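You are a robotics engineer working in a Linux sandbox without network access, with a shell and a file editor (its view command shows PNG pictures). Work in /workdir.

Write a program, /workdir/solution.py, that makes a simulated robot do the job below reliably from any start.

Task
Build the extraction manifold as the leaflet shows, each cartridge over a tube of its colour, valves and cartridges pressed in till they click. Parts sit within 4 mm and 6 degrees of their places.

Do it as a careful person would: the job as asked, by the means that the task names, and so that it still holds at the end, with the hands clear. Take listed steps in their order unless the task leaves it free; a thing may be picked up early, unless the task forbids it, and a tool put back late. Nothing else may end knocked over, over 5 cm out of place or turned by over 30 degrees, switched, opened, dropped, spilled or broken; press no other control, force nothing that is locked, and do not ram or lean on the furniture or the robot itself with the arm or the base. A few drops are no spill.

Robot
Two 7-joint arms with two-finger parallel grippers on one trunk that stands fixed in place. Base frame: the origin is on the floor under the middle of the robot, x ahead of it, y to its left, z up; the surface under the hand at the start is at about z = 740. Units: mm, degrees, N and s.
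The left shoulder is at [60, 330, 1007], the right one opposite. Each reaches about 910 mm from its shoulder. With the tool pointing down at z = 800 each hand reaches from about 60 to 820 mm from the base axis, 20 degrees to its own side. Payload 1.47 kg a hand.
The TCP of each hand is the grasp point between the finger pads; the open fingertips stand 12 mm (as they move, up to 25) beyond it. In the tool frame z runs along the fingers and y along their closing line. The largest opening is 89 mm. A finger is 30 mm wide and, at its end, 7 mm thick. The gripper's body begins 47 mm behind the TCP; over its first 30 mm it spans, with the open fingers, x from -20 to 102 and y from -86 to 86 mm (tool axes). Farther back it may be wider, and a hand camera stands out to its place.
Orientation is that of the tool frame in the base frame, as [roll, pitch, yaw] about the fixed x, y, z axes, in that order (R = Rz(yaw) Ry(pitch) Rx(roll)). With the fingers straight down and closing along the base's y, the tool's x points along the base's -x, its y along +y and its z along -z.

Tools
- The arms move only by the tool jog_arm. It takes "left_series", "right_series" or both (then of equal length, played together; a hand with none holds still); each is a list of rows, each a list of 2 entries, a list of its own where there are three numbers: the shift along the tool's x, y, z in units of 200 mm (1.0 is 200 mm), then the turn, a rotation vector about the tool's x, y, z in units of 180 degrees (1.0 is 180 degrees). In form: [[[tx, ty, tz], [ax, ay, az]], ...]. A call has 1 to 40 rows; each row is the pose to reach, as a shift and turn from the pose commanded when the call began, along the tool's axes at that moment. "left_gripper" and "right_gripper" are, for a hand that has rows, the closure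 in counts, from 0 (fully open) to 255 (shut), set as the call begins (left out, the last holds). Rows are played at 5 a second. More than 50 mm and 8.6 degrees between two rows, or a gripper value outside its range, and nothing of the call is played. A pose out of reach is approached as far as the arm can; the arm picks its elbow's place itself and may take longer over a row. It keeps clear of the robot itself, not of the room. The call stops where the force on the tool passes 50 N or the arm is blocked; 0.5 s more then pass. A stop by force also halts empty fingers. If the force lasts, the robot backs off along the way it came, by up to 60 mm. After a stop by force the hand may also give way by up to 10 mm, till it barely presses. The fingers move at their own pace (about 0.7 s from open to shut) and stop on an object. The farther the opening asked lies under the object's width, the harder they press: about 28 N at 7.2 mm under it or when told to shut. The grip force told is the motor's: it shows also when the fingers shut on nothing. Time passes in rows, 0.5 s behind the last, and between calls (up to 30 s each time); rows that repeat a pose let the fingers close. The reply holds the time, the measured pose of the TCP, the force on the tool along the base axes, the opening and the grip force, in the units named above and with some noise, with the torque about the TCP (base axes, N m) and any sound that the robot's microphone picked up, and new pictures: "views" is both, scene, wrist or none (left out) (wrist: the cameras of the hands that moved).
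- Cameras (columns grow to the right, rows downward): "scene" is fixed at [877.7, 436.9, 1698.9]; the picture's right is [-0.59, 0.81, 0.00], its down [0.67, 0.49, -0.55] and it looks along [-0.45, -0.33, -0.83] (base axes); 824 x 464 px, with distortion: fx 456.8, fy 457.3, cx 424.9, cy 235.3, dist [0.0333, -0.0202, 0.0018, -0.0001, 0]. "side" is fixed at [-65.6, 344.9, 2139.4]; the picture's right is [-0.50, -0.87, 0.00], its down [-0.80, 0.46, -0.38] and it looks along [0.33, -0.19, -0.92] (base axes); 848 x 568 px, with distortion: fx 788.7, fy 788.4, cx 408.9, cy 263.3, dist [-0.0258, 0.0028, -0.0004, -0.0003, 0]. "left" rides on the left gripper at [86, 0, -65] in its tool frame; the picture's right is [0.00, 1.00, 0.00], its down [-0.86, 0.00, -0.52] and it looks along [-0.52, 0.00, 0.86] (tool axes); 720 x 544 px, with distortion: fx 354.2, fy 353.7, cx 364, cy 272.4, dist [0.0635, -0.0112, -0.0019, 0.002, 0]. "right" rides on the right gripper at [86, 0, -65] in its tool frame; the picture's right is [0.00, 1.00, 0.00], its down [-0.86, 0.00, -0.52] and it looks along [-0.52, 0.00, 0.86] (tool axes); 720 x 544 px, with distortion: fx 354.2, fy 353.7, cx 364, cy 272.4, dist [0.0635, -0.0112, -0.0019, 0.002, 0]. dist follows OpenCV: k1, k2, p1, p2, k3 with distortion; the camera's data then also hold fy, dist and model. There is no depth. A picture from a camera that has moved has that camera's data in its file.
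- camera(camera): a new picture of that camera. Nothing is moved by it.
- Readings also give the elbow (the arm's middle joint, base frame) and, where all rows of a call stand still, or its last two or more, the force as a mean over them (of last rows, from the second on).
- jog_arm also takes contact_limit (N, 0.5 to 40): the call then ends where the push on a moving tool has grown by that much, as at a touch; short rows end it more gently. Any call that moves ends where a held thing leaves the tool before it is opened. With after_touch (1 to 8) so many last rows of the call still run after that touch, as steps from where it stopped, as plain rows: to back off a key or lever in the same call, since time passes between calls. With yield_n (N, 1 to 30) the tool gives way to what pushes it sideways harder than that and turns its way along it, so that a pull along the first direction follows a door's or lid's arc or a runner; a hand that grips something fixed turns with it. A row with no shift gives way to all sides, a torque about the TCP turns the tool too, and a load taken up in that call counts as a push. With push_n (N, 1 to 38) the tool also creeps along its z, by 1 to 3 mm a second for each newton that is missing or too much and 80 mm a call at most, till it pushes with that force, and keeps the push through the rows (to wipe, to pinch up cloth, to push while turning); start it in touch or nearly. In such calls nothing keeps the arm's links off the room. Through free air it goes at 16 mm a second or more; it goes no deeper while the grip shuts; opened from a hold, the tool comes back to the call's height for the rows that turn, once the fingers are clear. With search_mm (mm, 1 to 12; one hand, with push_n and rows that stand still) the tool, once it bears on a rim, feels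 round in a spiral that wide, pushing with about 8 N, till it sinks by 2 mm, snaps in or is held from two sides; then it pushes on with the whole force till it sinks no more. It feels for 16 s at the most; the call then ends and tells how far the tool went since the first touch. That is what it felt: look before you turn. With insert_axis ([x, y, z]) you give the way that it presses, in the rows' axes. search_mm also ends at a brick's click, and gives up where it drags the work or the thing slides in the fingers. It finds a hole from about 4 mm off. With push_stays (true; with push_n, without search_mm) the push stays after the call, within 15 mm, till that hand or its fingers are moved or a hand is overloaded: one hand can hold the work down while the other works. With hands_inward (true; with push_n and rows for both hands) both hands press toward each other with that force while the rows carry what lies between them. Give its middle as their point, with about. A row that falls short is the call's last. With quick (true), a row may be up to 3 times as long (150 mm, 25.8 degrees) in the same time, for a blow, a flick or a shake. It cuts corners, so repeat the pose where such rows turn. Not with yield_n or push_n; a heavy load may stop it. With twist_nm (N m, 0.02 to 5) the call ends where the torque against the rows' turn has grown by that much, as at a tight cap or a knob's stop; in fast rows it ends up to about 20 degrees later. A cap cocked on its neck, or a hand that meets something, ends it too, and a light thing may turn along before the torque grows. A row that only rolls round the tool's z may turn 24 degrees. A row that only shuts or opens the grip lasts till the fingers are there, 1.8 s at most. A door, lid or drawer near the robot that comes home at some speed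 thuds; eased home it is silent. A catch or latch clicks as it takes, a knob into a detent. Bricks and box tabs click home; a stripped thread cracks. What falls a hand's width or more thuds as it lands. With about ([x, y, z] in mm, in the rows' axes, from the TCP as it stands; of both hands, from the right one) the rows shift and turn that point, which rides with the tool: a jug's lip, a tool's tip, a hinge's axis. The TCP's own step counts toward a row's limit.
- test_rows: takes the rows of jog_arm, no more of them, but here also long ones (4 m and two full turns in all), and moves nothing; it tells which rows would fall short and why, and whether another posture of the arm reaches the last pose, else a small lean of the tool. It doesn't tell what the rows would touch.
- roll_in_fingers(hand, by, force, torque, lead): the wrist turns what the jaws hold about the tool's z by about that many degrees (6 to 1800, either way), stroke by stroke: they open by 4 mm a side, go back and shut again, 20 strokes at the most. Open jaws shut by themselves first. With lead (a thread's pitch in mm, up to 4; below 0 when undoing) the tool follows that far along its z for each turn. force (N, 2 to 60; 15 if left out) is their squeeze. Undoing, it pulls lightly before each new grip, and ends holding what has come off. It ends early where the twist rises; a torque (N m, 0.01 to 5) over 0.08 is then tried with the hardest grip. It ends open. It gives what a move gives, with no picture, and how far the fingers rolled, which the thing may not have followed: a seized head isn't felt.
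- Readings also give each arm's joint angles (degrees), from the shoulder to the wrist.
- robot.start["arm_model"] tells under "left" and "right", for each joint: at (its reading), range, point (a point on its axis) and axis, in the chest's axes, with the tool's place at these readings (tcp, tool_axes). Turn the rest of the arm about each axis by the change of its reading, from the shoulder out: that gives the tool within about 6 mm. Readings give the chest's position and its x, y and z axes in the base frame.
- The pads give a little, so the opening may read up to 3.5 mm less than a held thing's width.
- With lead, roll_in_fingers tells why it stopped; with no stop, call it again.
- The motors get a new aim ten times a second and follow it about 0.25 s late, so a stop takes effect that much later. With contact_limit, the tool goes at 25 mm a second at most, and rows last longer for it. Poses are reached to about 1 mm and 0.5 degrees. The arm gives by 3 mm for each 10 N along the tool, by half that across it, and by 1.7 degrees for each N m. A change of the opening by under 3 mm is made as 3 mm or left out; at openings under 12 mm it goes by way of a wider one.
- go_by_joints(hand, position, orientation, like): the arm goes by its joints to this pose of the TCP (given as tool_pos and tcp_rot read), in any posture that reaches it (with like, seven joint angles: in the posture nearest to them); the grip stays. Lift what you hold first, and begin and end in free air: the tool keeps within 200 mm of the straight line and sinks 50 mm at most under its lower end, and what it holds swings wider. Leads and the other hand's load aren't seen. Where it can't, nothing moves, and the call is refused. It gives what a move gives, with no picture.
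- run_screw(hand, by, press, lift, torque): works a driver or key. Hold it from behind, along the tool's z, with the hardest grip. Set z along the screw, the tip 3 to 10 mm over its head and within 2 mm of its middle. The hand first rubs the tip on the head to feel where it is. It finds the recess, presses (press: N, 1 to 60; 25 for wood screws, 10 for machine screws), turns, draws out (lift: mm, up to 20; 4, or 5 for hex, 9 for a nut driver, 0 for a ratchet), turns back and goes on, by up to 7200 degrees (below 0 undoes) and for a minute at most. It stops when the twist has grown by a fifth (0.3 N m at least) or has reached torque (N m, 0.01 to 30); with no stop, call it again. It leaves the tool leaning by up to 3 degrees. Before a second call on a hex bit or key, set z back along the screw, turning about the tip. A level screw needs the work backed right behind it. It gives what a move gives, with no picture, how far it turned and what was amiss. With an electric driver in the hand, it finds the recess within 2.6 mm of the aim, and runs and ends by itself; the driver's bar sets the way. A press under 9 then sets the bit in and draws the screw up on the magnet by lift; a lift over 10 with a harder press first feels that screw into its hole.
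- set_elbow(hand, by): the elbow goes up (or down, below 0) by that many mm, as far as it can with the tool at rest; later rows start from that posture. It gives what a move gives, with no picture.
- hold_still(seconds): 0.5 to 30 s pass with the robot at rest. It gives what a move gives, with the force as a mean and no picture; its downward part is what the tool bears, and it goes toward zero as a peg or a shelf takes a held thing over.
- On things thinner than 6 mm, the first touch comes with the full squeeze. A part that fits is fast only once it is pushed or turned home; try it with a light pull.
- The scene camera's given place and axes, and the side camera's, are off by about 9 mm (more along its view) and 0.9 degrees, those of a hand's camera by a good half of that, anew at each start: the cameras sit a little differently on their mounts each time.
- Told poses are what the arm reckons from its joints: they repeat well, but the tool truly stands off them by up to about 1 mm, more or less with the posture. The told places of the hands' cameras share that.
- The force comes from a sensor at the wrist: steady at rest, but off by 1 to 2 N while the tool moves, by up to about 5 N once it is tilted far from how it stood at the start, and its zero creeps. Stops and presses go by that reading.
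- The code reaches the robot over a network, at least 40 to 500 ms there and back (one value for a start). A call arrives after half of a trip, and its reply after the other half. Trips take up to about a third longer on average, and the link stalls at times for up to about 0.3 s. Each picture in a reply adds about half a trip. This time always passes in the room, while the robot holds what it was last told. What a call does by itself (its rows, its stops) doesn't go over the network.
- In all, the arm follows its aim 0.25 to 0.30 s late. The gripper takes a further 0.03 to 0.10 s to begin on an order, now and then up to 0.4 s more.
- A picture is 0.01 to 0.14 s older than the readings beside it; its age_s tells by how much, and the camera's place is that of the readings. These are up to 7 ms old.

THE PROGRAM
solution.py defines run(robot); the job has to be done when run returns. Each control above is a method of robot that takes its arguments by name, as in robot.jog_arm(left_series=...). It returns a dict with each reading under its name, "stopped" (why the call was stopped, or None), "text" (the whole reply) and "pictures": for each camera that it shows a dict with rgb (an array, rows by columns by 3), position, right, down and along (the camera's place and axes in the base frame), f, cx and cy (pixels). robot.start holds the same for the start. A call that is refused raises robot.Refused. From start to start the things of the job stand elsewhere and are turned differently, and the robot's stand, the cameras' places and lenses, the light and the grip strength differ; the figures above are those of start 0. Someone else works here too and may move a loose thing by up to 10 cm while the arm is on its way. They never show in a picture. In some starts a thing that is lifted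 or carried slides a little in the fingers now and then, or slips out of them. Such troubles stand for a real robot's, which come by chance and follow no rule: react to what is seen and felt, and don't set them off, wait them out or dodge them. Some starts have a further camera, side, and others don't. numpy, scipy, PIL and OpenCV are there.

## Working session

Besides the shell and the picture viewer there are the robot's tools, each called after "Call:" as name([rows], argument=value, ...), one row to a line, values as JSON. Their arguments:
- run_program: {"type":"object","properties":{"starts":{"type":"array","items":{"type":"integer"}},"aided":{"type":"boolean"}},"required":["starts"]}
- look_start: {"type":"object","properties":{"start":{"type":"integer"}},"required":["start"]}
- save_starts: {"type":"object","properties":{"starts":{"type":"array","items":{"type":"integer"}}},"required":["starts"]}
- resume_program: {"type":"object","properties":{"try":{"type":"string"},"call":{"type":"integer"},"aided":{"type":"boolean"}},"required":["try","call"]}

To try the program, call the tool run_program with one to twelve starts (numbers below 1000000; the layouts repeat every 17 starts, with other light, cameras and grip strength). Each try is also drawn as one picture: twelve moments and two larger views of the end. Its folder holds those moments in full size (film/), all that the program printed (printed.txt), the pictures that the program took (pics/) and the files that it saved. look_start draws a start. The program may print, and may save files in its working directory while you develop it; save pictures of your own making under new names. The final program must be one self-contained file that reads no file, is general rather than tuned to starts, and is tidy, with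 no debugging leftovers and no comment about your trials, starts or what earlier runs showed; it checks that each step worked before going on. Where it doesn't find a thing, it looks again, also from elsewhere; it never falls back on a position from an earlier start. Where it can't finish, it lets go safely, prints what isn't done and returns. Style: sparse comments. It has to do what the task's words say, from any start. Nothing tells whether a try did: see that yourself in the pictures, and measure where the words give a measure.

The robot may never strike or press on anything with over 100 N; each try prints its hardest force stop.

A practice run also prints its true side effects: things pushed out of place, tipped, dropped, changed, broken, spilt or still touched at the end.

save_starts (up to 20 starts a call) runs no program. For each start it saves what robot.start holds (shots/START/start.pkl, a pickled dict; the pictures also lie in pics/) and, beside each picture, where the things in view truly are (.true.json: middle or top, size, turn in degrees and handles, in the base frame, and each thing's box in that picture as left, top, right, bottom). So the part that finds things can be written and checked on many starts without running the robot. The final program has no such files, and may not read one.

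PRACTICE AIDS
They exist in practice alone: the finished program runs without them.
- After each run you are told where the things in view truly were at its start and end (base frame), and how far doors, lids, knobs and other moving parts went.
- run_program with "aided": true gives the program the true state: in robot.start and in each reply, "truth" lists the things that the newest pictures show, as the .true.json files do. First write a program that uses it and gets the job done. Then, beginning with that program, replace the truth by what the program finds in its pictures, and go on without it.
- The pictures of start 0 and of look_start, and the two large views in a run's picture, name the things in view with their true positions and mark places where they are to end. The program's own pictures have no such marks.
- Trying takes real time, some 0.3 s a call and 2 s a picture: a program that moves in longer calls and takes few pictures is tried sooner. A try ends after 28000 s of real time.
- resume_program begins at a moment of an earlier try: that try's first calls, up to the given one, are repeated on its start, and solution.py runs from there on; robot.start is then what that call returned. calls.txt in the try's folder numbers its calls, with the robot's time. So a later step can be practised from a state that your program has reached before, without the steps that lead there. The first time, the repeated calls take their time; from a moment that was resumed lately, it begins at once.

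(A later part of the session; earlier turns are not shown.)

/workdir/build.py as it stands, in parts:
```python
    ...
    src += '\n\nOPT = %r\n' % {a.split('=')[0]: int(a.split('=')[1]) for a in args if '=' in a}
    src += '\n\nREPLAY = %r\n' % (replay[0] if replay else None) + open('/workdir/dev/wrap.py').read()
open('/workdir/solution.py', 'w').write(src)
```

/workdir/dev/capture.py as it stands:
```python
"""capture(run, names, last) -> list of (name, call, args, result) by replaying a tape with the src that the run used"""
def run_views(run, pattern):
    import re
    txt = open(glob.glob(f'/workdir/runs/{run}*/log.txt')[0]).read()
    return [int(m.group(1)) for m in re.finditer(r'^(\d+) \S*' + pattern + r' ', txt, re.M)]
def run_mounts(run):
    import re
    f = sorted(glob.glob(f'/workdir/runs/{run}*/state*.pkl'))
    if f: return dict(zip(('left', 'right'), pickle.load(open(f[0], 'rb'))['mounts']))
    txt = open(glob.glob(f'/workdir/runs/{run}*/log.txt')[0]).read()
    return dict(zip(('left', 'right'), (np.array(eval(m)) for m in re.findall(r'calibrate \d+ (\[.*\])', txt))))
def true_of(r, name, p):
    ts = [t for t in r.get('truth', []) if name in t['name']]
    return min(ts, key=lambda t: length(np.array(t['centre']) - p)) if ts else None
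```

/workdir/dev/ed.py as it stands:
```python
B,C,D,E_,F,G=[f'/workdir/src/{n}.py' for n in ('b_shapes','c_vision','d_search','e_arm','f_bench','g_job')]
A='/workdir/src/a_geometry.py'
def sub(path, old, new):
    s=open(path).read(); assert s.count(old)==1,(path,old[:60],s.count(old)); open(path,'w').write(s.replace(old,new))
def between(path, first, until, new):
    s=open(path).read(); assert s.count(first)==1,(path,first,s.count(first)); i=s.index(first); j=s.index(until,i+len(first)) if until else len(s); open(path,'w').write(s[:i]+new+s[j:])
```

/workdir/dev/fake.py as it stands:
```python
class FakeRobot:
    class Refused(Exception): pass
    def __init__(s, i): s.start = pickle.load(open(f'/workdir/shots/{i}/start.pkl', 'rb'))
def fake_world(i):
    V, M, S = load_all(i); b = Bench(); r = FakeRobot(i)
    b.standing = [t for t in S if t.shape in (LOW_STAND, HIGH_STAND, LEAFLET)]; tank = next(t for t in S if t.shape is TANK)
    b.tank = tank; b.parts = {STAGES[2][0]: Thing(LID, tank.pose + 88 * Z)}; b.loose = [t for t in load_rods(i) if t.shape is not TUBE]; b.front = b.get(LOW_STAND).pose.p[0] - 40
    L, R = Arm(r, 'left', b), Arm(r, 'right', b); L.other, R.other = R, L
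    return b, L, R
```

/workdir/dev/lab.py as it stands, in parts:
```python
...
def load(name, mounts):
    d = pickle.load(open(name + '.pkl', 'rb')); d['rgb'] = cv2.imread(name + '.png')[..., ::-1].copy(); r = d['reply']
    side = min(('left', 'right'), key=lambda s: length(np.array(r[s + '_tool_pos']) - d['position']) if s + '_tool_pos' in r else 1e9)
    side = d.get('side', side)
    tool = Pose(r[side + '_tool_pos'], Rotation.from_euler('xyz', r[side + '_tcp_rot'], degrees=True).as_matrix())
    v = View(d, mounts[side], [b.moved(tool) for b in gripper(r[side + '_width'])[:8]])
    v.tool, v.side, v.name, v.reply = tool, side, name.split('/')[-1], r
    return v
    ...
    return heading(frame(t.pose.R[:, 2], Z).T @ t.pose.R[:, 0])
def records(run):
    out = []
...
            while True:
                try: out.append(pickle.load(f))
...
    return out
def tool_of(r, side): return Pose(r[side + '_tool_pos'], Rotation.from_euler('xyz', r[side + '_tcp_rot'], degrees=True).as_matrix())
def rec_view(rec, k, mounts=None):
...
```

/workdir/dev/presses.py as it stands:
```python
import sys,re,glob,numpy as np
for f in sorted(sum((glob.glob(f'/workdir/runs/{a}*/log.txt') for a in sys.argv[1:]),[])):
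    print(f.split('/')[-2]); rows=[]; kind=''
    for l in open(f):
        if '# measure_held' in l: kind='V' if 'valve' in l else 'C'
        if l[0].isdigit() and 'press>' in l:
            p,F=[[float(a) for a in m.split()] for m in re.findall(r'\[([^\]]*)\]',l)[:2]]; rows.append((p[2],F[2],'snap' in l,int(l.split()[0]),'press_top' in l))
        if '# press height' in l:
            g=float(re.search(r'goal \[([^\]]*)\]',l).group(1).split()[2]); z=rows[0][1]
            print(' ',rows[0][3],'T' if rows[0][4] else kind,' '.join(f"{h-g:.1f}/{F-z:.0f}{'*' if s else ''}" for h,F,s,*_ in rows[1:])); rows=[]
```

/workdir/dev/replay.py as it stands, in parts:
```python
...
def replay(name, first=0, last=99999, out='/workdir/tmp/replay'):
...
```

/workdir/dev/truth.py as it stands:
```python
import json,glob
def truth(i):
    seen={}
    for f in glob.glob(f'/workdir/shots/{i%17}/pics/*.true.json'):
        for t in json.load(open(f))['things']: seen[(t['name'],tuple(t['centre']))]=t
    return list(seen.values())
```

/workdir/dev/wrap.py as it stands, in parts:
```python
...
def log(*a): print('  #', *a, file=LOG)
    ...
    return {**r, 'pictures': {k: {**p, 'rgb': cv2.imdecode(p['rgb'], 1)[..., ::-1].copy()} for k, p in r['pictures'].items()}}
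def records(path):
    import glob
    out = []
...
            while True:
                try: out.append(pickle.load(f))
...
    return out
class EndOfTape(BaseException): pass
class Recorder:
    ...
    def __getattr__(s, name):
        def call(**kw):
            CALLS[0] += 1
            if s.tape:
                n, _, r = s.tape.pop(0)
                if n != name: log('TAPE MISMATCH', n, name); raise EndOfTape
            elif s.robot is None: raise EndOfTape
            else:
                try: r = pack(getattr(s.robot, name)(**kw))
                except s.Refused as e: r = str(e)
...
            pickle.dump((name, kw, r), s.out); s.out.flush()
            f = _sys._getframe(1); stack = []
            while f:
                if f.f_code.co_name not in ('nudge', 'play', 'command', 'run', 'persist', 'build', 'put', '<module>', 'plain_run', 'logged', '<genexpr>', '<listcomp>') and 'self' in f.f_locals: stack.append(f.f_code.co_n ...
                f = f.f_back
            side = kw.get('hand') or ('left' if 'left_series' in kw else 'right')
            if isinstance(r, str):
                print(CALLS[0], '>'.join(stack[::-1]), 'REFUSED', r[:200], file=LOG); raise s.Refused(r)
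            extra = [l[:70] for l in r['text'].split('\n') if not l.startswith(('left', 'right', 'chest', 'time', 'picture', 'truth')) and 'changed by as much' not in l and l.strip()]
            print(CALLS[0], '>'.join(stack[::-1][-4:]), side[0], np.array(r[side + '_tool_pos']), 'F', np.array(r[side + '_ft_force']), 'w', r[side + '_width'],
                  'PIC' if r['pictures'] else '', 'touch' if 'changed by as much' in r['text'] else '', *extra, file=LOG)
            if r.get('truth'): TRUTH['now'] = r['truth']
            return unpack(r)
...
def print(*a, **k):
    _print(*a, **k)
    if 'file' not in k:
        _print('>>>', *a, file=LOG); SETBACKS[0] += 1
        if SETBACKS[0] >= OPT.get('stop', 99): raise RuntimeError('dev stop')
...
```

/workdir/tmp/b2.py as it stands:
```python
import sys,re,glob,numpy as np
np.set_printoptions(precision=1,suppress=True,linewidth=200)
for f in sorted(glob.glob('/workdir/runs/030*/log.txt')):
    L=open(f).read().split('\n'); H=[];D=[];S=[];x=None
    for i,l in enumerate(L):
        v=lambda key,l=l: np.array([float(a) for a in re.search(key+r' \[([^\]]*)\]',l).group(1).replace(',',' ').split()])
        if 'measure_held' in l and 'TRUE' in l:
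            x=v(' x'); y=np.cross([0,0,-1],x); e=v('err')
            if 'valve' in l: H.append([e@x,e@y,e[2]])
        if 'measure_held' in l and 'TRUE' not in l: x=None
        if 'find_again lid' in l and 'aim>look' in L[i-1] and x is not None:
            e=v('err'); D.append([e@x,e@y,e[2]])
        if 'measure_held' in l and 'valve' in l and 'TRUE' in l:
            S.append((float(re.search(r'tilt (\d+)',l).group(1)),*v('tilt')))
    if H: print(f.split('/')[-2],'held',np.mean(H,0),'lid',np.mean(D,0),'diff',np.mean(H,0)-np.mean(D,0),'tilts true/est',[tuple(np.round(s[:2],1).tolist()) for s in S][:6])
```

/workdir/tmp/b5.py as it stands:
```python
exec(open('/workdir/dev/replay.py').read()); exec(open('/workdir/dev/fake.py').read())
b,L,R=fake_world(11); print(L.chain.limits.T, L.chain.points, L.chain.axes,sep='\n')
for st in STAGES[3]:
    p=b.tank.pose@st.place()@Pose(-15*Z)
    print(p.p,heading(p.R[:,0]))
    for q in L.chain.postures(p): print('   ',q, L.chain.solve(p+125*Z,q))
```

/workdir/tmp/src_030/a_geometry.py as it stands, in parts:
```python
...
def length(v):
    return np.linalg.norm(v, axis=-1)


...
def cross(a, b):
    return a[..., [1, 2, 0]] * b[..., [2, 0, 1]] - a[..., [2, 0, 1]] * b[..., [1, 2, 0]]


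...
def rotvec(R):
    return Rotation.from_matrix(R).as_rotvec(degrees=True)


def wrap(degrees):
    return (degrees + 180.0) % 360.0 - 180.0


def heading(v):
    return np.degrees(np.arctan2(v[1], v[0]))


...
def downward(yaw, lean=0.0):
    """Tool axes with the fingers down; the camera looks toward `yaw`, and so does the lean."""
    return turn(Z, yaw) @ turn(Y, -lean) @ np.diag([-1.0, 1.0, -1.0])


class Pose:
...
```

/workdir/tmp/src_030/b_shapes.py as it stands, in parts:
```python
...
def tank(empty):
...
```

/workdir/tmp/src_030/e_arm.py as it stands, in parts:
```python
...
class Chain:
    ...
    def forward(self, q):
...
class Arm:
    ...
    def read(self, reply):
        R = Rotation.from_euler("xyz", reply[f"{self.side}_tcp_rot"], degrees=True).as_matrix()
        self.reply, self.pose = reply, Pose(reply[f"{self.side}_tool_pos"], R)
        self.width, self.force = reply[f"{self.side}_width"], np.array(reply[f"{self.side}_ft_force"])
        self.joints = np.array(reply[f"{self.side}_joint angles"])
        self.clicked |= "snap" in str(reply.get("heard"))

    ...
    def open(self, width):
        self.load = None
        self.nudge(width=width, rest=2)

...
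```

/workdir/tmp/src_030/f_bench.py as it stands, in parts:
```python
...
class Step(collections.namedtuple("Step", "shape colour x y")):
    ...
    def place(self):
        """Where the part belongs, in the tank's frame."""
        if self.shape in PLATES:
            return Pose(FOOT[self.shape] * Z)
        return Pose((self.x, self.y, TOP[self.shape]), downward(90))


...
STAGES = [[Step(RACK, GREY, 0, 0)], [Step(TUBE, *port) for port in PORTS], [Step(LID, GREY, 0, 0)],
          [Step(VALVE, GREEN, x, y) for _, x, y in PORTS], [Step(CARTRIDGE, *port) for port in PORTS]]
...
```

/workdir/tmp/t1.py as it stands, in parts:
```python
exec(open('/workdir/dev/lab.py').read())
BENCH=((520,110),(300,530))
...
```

```bash
cd /workdir; cp -r src tmp/src_030; python3 - <<'E'
exec(open('/workdir/dev/ed.py').read())
W='/workdir/dev/wrap.py'
between(W,"def records(path):","class EndOfTape",'''def records(path):
    import glob
    out = []
    for name in sorted(glob.glob(path[:-4] + '*.pkl')):
        with open(name, 'rb') as f:
            while True:
                try: out.append(pickle.load(f))
                except EOFError: break
    return out
''')
sub(W,"pickle.dump((name, kw, r), s.out); s.out.flush()","""if s.out.tell() > 25e6: s.out.close(); s.out = open('rec%05d.pkl' % CALLS[0], 'wb')
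            pickle.dump((name, kw, r), s.out); s.out.flush()""")
L='/workdir/dev/lab.py'
between(L,"def records(run):","def tool_of",'''def records(run):
    out = []
    for name in sorted(glob.glob(glob.glob(f'/workdir/runs/{run}*/log.txt')[0][:-7] + 'rec*.pkl')):
        with open(name, 'rb') as f:
            while True:
                try: out.append(pickle.load(f))
                except EOFError: break
    return out
''')
E
python3 tmp/b5.py; python3 tmp/b2.py; ls -la runs/*/rec*.pkl | awk '{print $5/1e6, $9}' | tail -20; ls runs/030_start2 | head -50; ls runs/030_start2/pics | wc -l
```

```text
[[-175. -116. -175.   -3. -175.  -95. -175.]
 [ 175.  118.  175.  181.  175.  178.  175.]]
[[  59.77  330.12 1007.2 ]
 [  59.77  330.12 1007.2 ]
 [ -19.77  430.89 1270.6 ]
 [  28.93  422.61 1288.4 ]
 [ 367.17  328.15 1288.4 ]
 [ 367.17  328.15 1288.4 ]
 [ 438.88  303.28 1191.4 ]]
[[ 0.    0.   -1.  ]
 [ 0.78  0.62  0.  ]
 [ 0.27 -0.34 -0.9 ]
 [ 0.26  0.93 -0.28]
 [-0.92  0.32  0.21]
 [ 0.33  0.94  0.  ]
 [ 0.   -0.    1.  ]]
[588.45 335.3  907.74] 179.61932285651181
    [ 44.25  21.37 -50.   108.25  18.91  59.08 165.87] None
[588.15 289.3  907.7 ] 179.61932285651181
    [ -40.2    21.69   50.    107.91  -19.28   59.26 -162.55] None
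[587.84 243.3  907.65] 179.61932285651181
    [ -13.32   17.11   25.    107.08   -8.52   57.66 -165.12] None
    [ -34.82   22.97   50.    106.54  -20.26   59.87 -157.07] [ -33.49   16.19   50.     92.12  -12.68   77.65 -162.28]
[540.45 335.62 907.77] 179.61932285651181
[540.15 289.62 907.73] 179.61932285651181
[539.84 243.62 907.68] 179.61932285651181
    [ -37.61   10.93   50.    118.35  -10.26   55.05 -162.61] None
030_start2 held [-1.9 -0.8  0.1] lid [-0.6 -0.5  0.2] diff [-1.3 -0.3 -0.1] tilts true/est [(2.0, -0.5), (1.0, 0.3), (0.0, 0.4), (1.0, 0.6), (1.0, 0.7), (1.0, 1.1)]
030_start34 held [-1.4  0.4 -0.1] lid [0.3 0.1 0.2] diff [-1.7  0.2 -0.2] tilts true/est [(1.0, 0.2), (0.0, 0.5), (0.0, 0.2), (1.0, 0.6), (0.0, 1.1), (4.0, -1.6)]
030_start35 held [-2.8 -0.9  0. ] lid [ 0.6 -1.3  1.1] diff [-3.5  0.5 -1. ] tilts true/est [(1.0, 1.9), (0.0, 1.0), (1.0, 1.5), (1.0, 1.9), (0.0, 1.4)]
030_start37 held [-1.5  0.1  0.2] lid [0.2 0.1 0.6] diff [-1.8 -0.  -0.5] tilts true/est [(0.0, -0.2), (0.0, -1.3), (1.0, -0.5), (1.0, -0.9), (0.0, 0.3), (1.0, -0.2)]
030_start38 held [-2.1 -0.4  0.2] lid [0.  0.3 0.9] diff [-2.1 -0.7 -0.7] tilts true/est [(0.0, -0.7), (0.0, -0.7), (1.0, -0.2), (0.0, -0.0), (0.0, 0.4), (0.0, -0.2)]
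030_start43 held [-0.8 -0.5 -0.2] lid [ 0.5 -0.2  0.5] diff [-1.4 -0.3 -0.7] tilts true/est [(0.0, 0.6), (1.0, 0.8), (0.0, 0.9), (1.0, 0.8), (0.0, 0.9), (1.0, 0.4)]
030_start44 held [-2.  -0.1  0.3] lid [-0.6 -0.2  0.5] diff [-1.4  0.1 -0.3] tilts true/est [(1.0, 0.3), (1.0, 0.5), (1.0, 0.7), (0.0, -0.1), (1.0, 0.7), (0.0, 0.3)]
3.61745 runs/015_start0/rec.pkl
13.4346 runs/016_start0/rec.pkl
16.4046 runs/017_start0/rec.pkl
10.9062 runs/018_start0/rec.pkl
5.76133 runs/020_start0/rec.pkl
2.51146 runs/021_start0/rec.pkl
23.509 runs/022_start0/rec.pkl
13.7951 runs/023_start0/rec.pkl
2.58971 runs/024_start0/rec.pkl
24.7053 runs/025_start0/rec.pkl
1.65282 runs/026_start0/rec.pkl
12.1226 runs/027_start0/rec.pkl
23.3397 runs/028_start17/rec.pkl
19.5269 runs/028_start19/rec.pkl
19.4368 runs/028_start33/rec.pkl
33.1823 runs/029_start1/rec.pkl
37.5564 runs/029_start6/rec.pkl
calls.txt
film.png
log.txt
printed.txt
solution.py
state1001.pkl
state1032.pkl
state1038.pkl
state110.pkl
state130.pkl
state150.pkl
state170.pkl
state190.pkl
state196.pkl
state220.pkl
state269.pkl
state318.pkl
state368.pkl
state506.pkl
state598.pkl
state655.pkl
state683.pkl
state70.pkl
state733.pkl
state780.pkl
state827.pkl
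state881.pkl
state90.pkl
state953.pkl
0ls: cannot access 'runs/030_start2/pics': No such file or directory
```

```bash
cd /workdir; python3 dev/presses.py 030 | cut -c1-190 | head -130
```

```text
030_start2
  255 V 6.4/0 6.2/3 5.1/6 4.4/10 3.9/11 3.4/13 2.4/17 -1.0/15* -0.9/10 -0.8/7 -0.8/4
  302 V 5.9/0 5.8/2 5.2/5 4.8/8 4.3/11 3.6/13 3.1/16 2.5/19 -1.6/16* -1.6/12 -1.6/8 -1.6/6
  351 V 5.9/0 5.9/3 4.9/5 4.5/9 4.2/11 3.2/14 2.9/16 2.6/20 2.3/22 -1.8/19* -1.9/14 -2.0/9 -2.0/6 -2.0/4
  492 V 5.4/0 5.4/3 5.0/5 4.7/8 3.8/9 3.4/11 2.7/13 -1.2/12* -1.1/9 -1.1/7 -1.1/5
  582 V 5.4/0 5.6/3 5.0/5 4.4/8 4.0/11 3.1/12 2.6/16 2.2/17 -1.7/16* -1.8/11 -1.8/7 -1.8/6 -1.8/4
  640 V 6.0/0 6.1/4 4.2/4 4.0/6 3.0/8 2.5/10 -0.2/9 -0.9/12* -1.0/9 -1.0/7 -1.0/5
  718 C 6.8/0 6.6/3 5.9/6 5.6/9 5.1/12 4.8/14 3.8/16 3.5/19 3.1/21 -1.7/19* -1.7/12 -1.8/6 -1.6/5
  766 C 6.9/-0 6.7/3 5.9/6 5.6/8 5.0/11 4.0/12 3.6/15 3.2/18 -0.7/16* -0.9/11 -0.9/7 -1.0/4
  813 C 6.6/0 6.5/3 5.7/6 5.3/9 4.6/12 3.5/13 3.2/16 2.9/18 -1.4/16* -1.4/11 -1.3/6 -1.4/3
  863 C 7.0/0 6.8/3 6.1/5 5.7/8 5.4/10 5.0/13 4.8/16 3.5/18 3.3/21 3.0/23 2.5/26 -1.9/23* -1.9/16 -1.9/11 -1.8/7 -1.8/5
  932 C 7.0/0 7.0/3 6.1/6 5.7/8 5.4/11 5.1/13 4.9/16 4.6/20 3.1/21 3.0/24 2.6/26 2.2/29 -0.1/30 -2.2/29 -4.2/29 -4.5/23 -4.6/16 -4.5/9 -4.3/7
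  988 C 5.4/-0 5.3/3 4.8/6 4.2/8 3.7/9 2.9/12 2.2/15 -1.1/14* -1.0/9 -1.0/6 -1.1/3
  1010 T 0.9/2 0.6/5 0.8/8 0.7/12 0.5/14 0.4/17 0.3/21 0.3/24 0.2/27 0.1/30 -4.1/28* -4.1/22 -3.8/14 -3.6/10 -3.4/6
030_start34
  255 V 5.8/0 5.8/2 4.8/4 4.4/7 4.1/10 3.1/11 2.6/15 2.1/18 -1.6/14* -1.7/11 -1.7/8 -1.6/6
  334 V 5.8/0 5.6/4 4.9/6 4.6/8 4.3/11 3.0/12 2.5/15 -1.2/12* -1.4/12 -1.1/6 -1.1/5
  383 V 6.0/-0 6.1/3 5.6/5 5.2/8 4.7/10 3.7/12 3.5/15 2.7/18 -1.0/15* -1.1/12 -1.0/7 -1.0/4
  431 V 5.9/0 5.9/3 5.4/6 5.1/8 4.8/12 4.3/15 4.2/18 3.1/19 2.9/21 2.2/24 0.3/25 -3.1/24* -2.9/18 -3.1/11 -3.1/7 -3.1/4
  498 V 6.7/0 6.5/2 6.5/7 6.6/10 6.6/13 6.7/16 6.7/19 6.5/23 6.1/16 6.1/11 4.4/4
  520 V 6.7/0 6.7/3 6.7/6 6.8/9 6.8/12 6.7/16 6.7/19 6.6/24 6.3/17 6.2/13 6.2/6 6.2/4
  543 V 6.8/1 6.6/3 6.6/9 6.6/11 6.6/15 6.5/19 6.5/22 6.6/15 6.3/8 6.4/4
  564 V 6.7/0 6.7/3 6.7/7 6.7/11 6.7/14 6.6/17 6.6/22 6.7/15 6.5/9 6.5/6
  585 V 5.7/0 5.7/1 4.9/4 4.7/6 4.3/9 3.5/12 2.8/15 2.2/17 -1.1/13* -1.4/12 -1.4/7 -1.5/6
  649 V 7.4/0 7.3/2 6.4/4 5.4/6 4.8/9 3.7/11 3.3/14 2.8/16 -0.9/14* -1.1/11 -1.1/7 -1.1/4
  753 C 6.8/0 6.8/3 6.2/5 5.4/8 5.1/11 4.9/13 4.6/16 4.4/18 3.2/20 3.0/23 2.6/25 2.5/28 -4.0/23* -4.2/17 -4.3/11 -4.3/6 -4.2/4
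  808 C 6.4/0 6.3/3 5.8/5 5.2/8 5.0/10 4.5/13 3.2/15 2.9/18 2.7/20 2.3/22 -2.0/20* -2.0/14 -2.1/9 -2.2/6 -2.2/3
  874 C 6.1/-1 6.3/2 5.4/5 4.9/8 4.8/11 3.5/12 3.2/15 2.6/19 -1.6/14* -1.7/12 -1.7/7 -1.6/5
  922 C 6.4/-0 6.2/3 5.9/6 5.5/8 4.5/10 4.2/12 3.2/15 -0.9/12* -1.0/9 -1.1/6 -1.1/4
  987 C 6.8/0 6.7/3 5.6/6 5.4/8 5.3/11 4.9/13 4.5/16 3.7/17 3.1/22 2.7/24 2.5/27 -2.1/23* -2.1/18 -2.1/11 -2.1/7 -2.1/4
  1043 C 6.2/1 6.5/3 5.5/6 5.0/8 4.6/11 4.4/14 3.4/16 2.9/18 2.4/21 1.9/24 -2.7/22* -2.8/16 -2.9/9 -2.8/5
030_start35
  377 V 4.3/0 4.4/3 3.8/5 3.5/8 3.0/11 1.7/12 0.8/16 0.4/18 -2.5/17* -2.6/12 -2.5/8 -2.5/4
  426 V 4.8/1 4.7/3 3.9/6 3.4/8 2.5/10 1.8/13 1.3/16 -2.1/14* -2.1/10 -2.1/7 -2.1/3
  477 V 6.5/0 5.6/3 5.5/6 3.5/6 3.0/9 2.0/12 -1.0/9* -1.1/9 -1.1/4
  537 V 5.6/0 5.6/3 5.6/8 5.6/11 5.5/15 5.5/18 5.5/20 5.5/24 3.4/24 2.5/25 2.5/30 2.3/33 2.0/36 1.2/38 0.9/41 0.8/36 0.8/28 0.8/22 0.8/14
  593 V 5.0/0 4.8/3 4.3/5 3.9/9 3.7/12 2.4/15 1.9/17 1.4/19 -2.0/17* -1.9/13 -1.8/8 -1.8/4
030_start37
  288 V 5.4/0 5.4/3 4.7/6 4.2/8 3.1/10 2.6/13 1.9/18 -1.6/15* -1.6/11 -1.5/7 -1.5/3
  350 V 3.8/0 3.7/3 3.0/6 2.5/9 1.4/10 0.8/14 -3.0/12* -3.2/9 -3.3/5
  396 V 5.3/0 5.2/4 4.5/6 4.0/10 3.1/13 2.7/14 2.0/18 -1.5/14* -1.5/11 -1.6/6
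  459 V 5.7/-0 5.7/3 5.0/6 4.8/8 4.4/12 3.5/14 2.8/19 2.1/22 -1.9/17* -1.8/12 -2.0/8 -2.0/5
  522 V 6.2/1 5.4/3 4.4/6 3.7/9 2.8/11 2.0/14 -1.3/11* -1.4/9 -1.4/6
  582 V 5.7/0 5.6/4 5.2/6 4.8/8 4.1/12 3.3/14 2.8/17 -1.1/14* -1.5/10 -1.5/6
  674 C 6.3/1 6.2/3 5.1/7 4.7/10 3.8/12 3.4/16 2.6/18 -1.4/15* -1.5/10 -1.5/6
  722 C 6.5/0 6.5/3 5.6/6 5.1/9 4.7/12 3.7/14 3.4/16 3.2/20 -1.9/17* -2.2/11 -2.2/6 -2.0/4
  777 C 6.2/0 6.2/3 5.4/6 5.1/10 4.7/12 4.6/15 3.6/19 3.2/21 2.4/25 -1.7/21* -1.9/13 -1.9/8 -1.8/5
  825 C 8.4/0 8.0/4 7.3/7 7.1/10 6.7/13 6.4/16 5.1/18 5.0/20 4.6/25 4.3/27 -0.2/26* 0.0/18 -0.3/10 0.2/5
  874 C 5.8/-0 5.4/3 5.0/6 4.8/9 3.6/11 3.0/13 -0.7/11* -0.7/8 -0.7/5
  918 C 5.3/-0 5.1/3 4.8/6 4.4/9 3.5/11 3.0/12 0.1/12* 0.0/8 0.0/5
030_start38
  272 V 5.8/-0 5.6/3 5.0/5 4.5/9 4.1/13 2.9/16 2.5/19 1.8/22 -1.7/18* -2.0/13 -2.0/7 -2.0/3
  320 V 5.5/0 5.1/3 4.3/5 4.0/9 2.6/12 2.2/15 -1.8/11* -1.8/8 -1.7/5
  370 V 5.2/1 5.2/3 4.4/7 4.0/10 3.5/14 2.4/16 2.1/18 1.4/22 -2.4/18* -2.3/12 -2.3/8 -2.3/4
  420 V 5.5/0 5.4/3 4.4/6 4.0/10 3.6/11 2.6/14 1.9/18 -1.4/15* -1.2/10 -1.2/7 -1.4/3
  468 V 6.2/0 5.2/3 4.4/7 4.0/10 3.6/13 2.6/15 2.1/18 1.2/20 -2.1/18* -1.9/13 -1.9/8 -1.9/5
  533 V 5.5/0 5.1/3 4.6/7 4.2/9 3.8/12 2.9/14 2.7/17 1.5/22 -2.1/17* -2.1/12 -2.2/7 -2.2/5
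  601 C 6.0/0 5.8/4 5.1/7 4.6/10 3.7/12 3.2/15 0.3/14 -1.3/16* -1.5/10 -1.6/5
  646 C 6.3/1 6.0/4 5.5/7 5.0/10 4.7/13 4.4/17 4.3/19 2.7/21 2.5/25 2.2/28 1.2/30 -1.9/30 -3.9/30 -10.1/26* -10.5/16 -10.5/10 -10.4/5
  717 C 5.5/0 5.2/4 4.6/6 4.2/9 3.3/11 2.6/13 2.0/16 -1.9/13* -2.0/10 -2.0/5
  778 C 5.9/0 5.8/3 5.1/6 4.4/10 3.5/12 3.0/15 -0.7/12* -0.5/8 -0.5/4
  839 C 6.6/1 6.5/3 5.6/7 5.2/10 4.8/13 4.5/17 3.5/18 2.7/21 2.3/25 -2.0/21* -2.0/15 -2.0/7 -2.1/6
  889 C 6.0/0 6.0/3 5.0/6 4.5/8 4.2/13 3.9/15 3.0/17 2.6/20 2.0/22 1.5/25 -2.6/23* -2.8/16 -2.8/9 -2.8/5
030_start39
030_start41
030_start42
030_start43
  265 V 5.0/0 4.9/3 4.3/5 4.0/8 3.6/11 3.3/15 2.1/16 1.7/20 0.9/23 -0.2/24 -4.4/20* -4.5/15 -4.5/9 -4.5/4
  316 V 5.4/0 5.3/3 4.9/6 4.5/9 3.5/11 2.6/14 2.1/18 -0.9/15* -0.9/11 -0.9/7 -1.3/4
  412 V 5.1/0 5.1/3 4.2/7 3.9/9 2.9/11 2.3/14 -1.2/12* -1.2/8 -1.3/6
  460 V 5.8/0 5.5/3 4.7/6 4.2/9 3.5/11 3.0/14 2.3/16 -1.5/14* -1.5/10 -1.5/6 -1.5/3
  522 V 5.6/0 5.7/3 5.1/6 4.7/9 4.4/12 3.3/15 2.7/18 2.2/21 -1.7/19* -1.7/11 -1.7/7 -1.7/4
  599 V 5.8/-0 5.7/3 5.1/5 4.2/9 3.3/11 2.9/14 2.1/17 -1.4/15* -1.2/10 -1.2/6
  668 C 5.9/-1 5.7/2 5.0/6 4.7/9 4.5/12 3.4/14 3.1/16 2.5/19 -1.3/16* -1.7/11 -1.7/6 -1.6/4
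  759 C 7.2/0 6.8/3 6.1/6 5.6/10 5.4/12 5.1/15 4.9/18 3.4/20 3.2/24 2.6/28 -1.8/24* -1.9/17 -1.9/9 -1.8/4
  825 C 6.8/1 7.2/4 6.1/7 5.6/10 5.1/12 4.7/17 4.7/19 3.4/20 3.1/24 2.4/27 -1.7/24* -1.9/17 -1.9/9 -1.9/6 -1.7/4
  891 C 6.5/1 6.3/3 5.4/6 4.9/10 4.6/13 4.3/15 3.9/19 3.0/20 2.5/24 2.1/26 -2.2/24* -2.1/17 -2.3/10 -2.4/7 -2.3/4
  985 C 7.5/1 7.2/3 6.3/6 5.8/9 5.3/12 5.1/16 4.9/19 4.8/22 3.6/24 3.1/27 2.7/31 -2.2/27* -2.5/20 -2.4/11 -2.2/6
030_start44
  250 V 4.9/0 5.0/3 4.6/5 4.1/8 3.0/10 2.5/13 -0.4/11* -0.4/10 -0.4/6
  296 V 5.7/0 5.8/3 4.8/6 4.6/8 4.2/11 3.3/12 2.8/15 2.3/19 2.0/21 -2.1/19* -2.1/14 -2.1/9 -2.1/5
  348 V 5.8/0 5.8/3 5.3/5 4.9/8 4.7/10 4.4/13 4.2/14 3.0/18 2.7/19 1.9/22 -2.3/19* -2.4/14 -2.6/10 -2.7/7 -2.7/6
  417 V 5.9/0 5.8/3 5.4/5 4.6/8 4.1/11 3.2/13 2.9/15 2.1/18 -1.4/16* -1.5/12 -1.5/8 -1.5/5
  466 V 4.8/-0 5.0/3 4.7/5 4.0/7 3.0/10 2.2/12 -0.2/12 -1.3/13* -1.4/11 -1.5/8 -1.5/5
  531 V 6.8/-0 6.4/2 5.8/5 5.3/7 5.0/10 4.8/12 4.3/16 3.4/17 3.2/20 2.5/22 1.7/24 -2.8/21* -2.8/17 -2.9/11 -2.9/7 -2.9/6
  614 C 6.9/0 6.8/3 6.4/5 5.8/8 5.5/11 4.7/13 3.7/15 3.4/17 3.1/19 -1.4/17* -1.3/11 -1.4/8 -1.4/6 -1.4/4
  663 C 6.8/-0 6.8/3 6.3/5 5.8/8 5.6/10 5.3/13 5.0/16 4.7/19 3.4/20 3.1/23 2.8/26 2.5/28 1.1/30 -1.3/30 -7.5/25* -7.9/19 -7.7/11 -7.7/7 -7.8/5
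  720 C 5.3/0 5.5/3 5.1/5 4.7/8 3.9/9 3.2/12 2.6/14 -1.2/12* -1.2/8 -1.2/6 -1.2/4
  786 C 7.3/1 6.8/3 6.2/6 5.9/8 5.4/11 4.5/13 4.1/15 3.4/18 -0.2/15* -0.1/12 -0.4/7 -0.3/4
  855 C 7.4/0 7.3/3 6.9/6 6.1/8 5.8/11 5.6/13 5.3/16 5.1/18 3.8/21 3.7/24 2.9/26 2.4/30 -2.1/26* -2.2/20 -2.1/12 -2.1/8 -2.2/6
  927 C 6.3/0 6.4/3 5.9/5 5.5/8 5.3/11 4.8/13 3.8/14 3.2/18 2.8/20 2.6/22 -2.0/20* -2.2/14 -2.2/9 -2.2/7 -2.2/4
030_start45
030_start6
```

```bash
cd /workdir; cat > tmp/c1.py <<'E'
exec(open('/workdir/dev/replay.py').read()); exec(open('/workdir/dev/fake.py').read())
def solve(ch,pose,q):
    q, free = np.array(q, float), [0, 1, 3, 4, 5, 6]
    for _ in range(40):
        tool, points, axes = ch.forward(q)
        error = np.r_[pose.p - tool.p, 200 * np.radians(rotvec(pose.R @ tool.R.T))]
        if length(error) < 0.1:
            q[6]=wrap(q[6]); return q, points[3]
        J = np.c_[cross(axes, tool.p - points), 200 * axes][free].T
        step = np.degrees(J.T @ np.linalg.solve(J @ J.T + 25 * np.eye(6), error))
        q[free] += step * min(1.0, 30 / np.abs(step).max())
    return None,None
for i in range(17):
    b,L,R=fake_world(i); ch=L.chain
    offs=[wrap(heading((b.tank.pose@st.place()).R[:,0])-heading(ch.shoulder-(b.tank.pose@st.place()).p)) for st in STAGES[3]]
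    print(i,b.tank.pose.p[:2].round(),round(b.tank.pose.yaw),np.round(offs))
b,L,R=fake_world(11); ch=L.chain
for x in (400,540,650):
  for z in (908,1033):
    pose=Pose((x,330,z),downward(0)); print(x,z)
    for sw in (-90,-70,-50,50,70,90):
        wrist = pose.p - 250 * pose.R[:, 2] - ch.shoulder; reach=np.hypot(*wrist[:2])
        q = np.array([heading(wrist) * ch.axes[0, 2] - sw, (reach - 480) / 4.5, sw, np.clip(225 - reach / 4, 45, 170), 0, 70, 0])
        twist = ch.forward(q)[0].R.T @ pose.R
        q[6] = heading((twist[0, 0] + twist[1, 1], twist[1, 0] - twist[0, 1]))
        q,e=solve(ch,pose,q*np.r_[np.ones(6), np.sign(ch.axes[6] @ ch.tool.R[:, 2])])
        print('   ',sw,None if q is None else (q.round(),e.round()))
E
python3 tmp/c1.py
```

```text
0 [534. 270.] -168 [-70. -68. -66. -75. -74. -72.]
1 [455. 159.] 176 [-70. -67. -65. -75. -73. -71.]
2 [524. 249.] 93 [-161. -166. -172. -163. -168. -173.]
3 [386. 277.] 16 [115. 112. 109. 124. 119. 116.]
4 [360. 255.] 0 [102. 100.  99. 111. 108. 106.]
5 [502. 296.] -104 [-14.  -9.  -3. -16. -10.  -4.]
6 [458. 214.] 89 [-157. -163. -170. -160. -165. -171.]
7 [552. 164.] 159 [-89. -89. -89. -94. -95. -95.]
8 [492. 187.] 59 [173. 167. 161. 174. 168. 163.]
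9 [374. 242.] -169 [-63. -60. -55. -70. -67. -63.]
10 [567. 229.] -49 [47. 50. 53. 51. 54. 57.]
11 [564. 290.] -90 [-1.  4.  9. -1.  4. 10.]
12 [565. 108.] 10 [125. 122. 119. 129. 126. 123.]
13 [546. 152.] -177 [-66. -64. -62. -71. -69. -67.]
14 [550. 216.] 2 [104. 102. 101. 109. 108. 106.]
15 [540. 212.] -102 [-3.  2.  7. -3.  2.  8.]
16 [452. 147.] -148 [-36. -31. -26. -40. -35. -29.]
400 908
    -90 None
    -70 None
    -50 (array([  53.,  -33.,  -50.,  147.,  -29.,   59., -156.]), array([  14.,  458., 1272.]))
    50 (array([-53., -33.,  50., 147.,  29.,  59., 156.]), array([  14.,  203., 1272.]))
    70 None
    90 None
400 1033
    -90 None
    -70 None
    -50 (array([  74.,  -53.,  -50.,  129.,  -38.,   91., -142.]), array([  40.,  546., 1211.]))
    50 (array([-74., -53.,  50., 129.,  38.,  91., 142.]), array([  40.,  114., 1211.]))
    70 None
    90 None
540 908
    -90 (array([ 75.,  45., -90., 117.,  48.,  71., 146.]), array([ 162.,  144., 1215.]))
    -70 (array([ 66.,  16., -70., 120.,  18.,  56., 167.]), array([ 144.,  262., 1284.]))
    -50 (array([ 48.,   9., -50., 120.,   8.,  54., 174.]), array([ 142.,  298., 1291.]))
    50 (array([ -48.,    9.,   50.,  120.,   -8.,   54., -174.]), array([ 142.,  362., 1291.]))
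    70 (array([ -66.,   16.,   70.,  120.,  -18.,   56., -167.]), array([ 144.,  398., 1284.]))
    90 (array([ -75.,   45.,   90.,  117.,  -48.,   71., -146.]), array([ 163.,  517., 1215.]))
540 1033
    -90 (array([ 86.,   7., -90., 106.,   7.,  74., 174.]), array([ 115.,  297., 1298.]))
    -70 (array([ 70.,   1., -70., 106.,   1.,  74., 179.]), array([ 113.,  327., 1300.]))
    -50 (array([ 50.,   0., -50., 106.,   0.,  74., 180.]), array([ 113.,  329., 1300.]))
    50 (array([ -50.,    0.,   50.,  106.,   -0.,   74., -180.]), array([ 113.,  331., 1300.]))
    70 (array([ -70.,    1.,   70.,  106.,   -1.,   74., -179.]), array([ 113.,  333., 1300.]))
    90 (array([ -86.,    7.,   90.,  106.,   -7.,   74., -174.]), array([ 115.,  363., 1298.]))
650 908
    -90 (array([ 52.,  68., -90.,  87.,  68.,  91., 145.]), array([ 267.,  148., 1119.]))
    -70 (array([ 49.,  49., -70.,  89.,  47.,  76., 153.]), array([ 249.,  189., 1188.]))
    -50 (array([ 38.,  36., -50.,  91.,  29.,  67., 162.]), array([ 241.,  238., 1225.]))
    50 (array([ -38.,   36.,   50.,   91.,  -29.,   67., -162.]), array([ 241.,  422., 1225.]))
    70 (array([ -49.,   49.,   70.,   89.,  -47.,   76., -153.]), array([ 250.,  472., 1188.]))
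    90 (array([ -52.,   68.,   90.,   87.,  -68.,   91., -145.]), array([ 267.,  512., 1119.]))
650 1033
    -90 (array([ 46.,  55., -90.,  72.,  56., 100., 151.]), array([ 263.,  193., 1176.]))
    -70 (array([ 43.,  41., -70.,  73.,  38.,  90., 159.]), array([ 242.,  225., 1218.]))
    -50 (array([ 34.,  31., -50.,  75.,  23.,  85., 167.]), array([ 231.,  261., 1241.]))
    50 (array([ -34.,   31.,   50.,   75.,  -23.,   85., -167.]), array([ 231.,  399., 1241.]))
    70 (array([ -43.,   41.,   70.,   73.,  -38.,   90., -159.]), array([ 242.,  435., 1218.]))
    90 (array([ -46.,   55.,   90.,   72.,  -56.,  100., -151.]), array([ 263.,  467., 1176.]))
```

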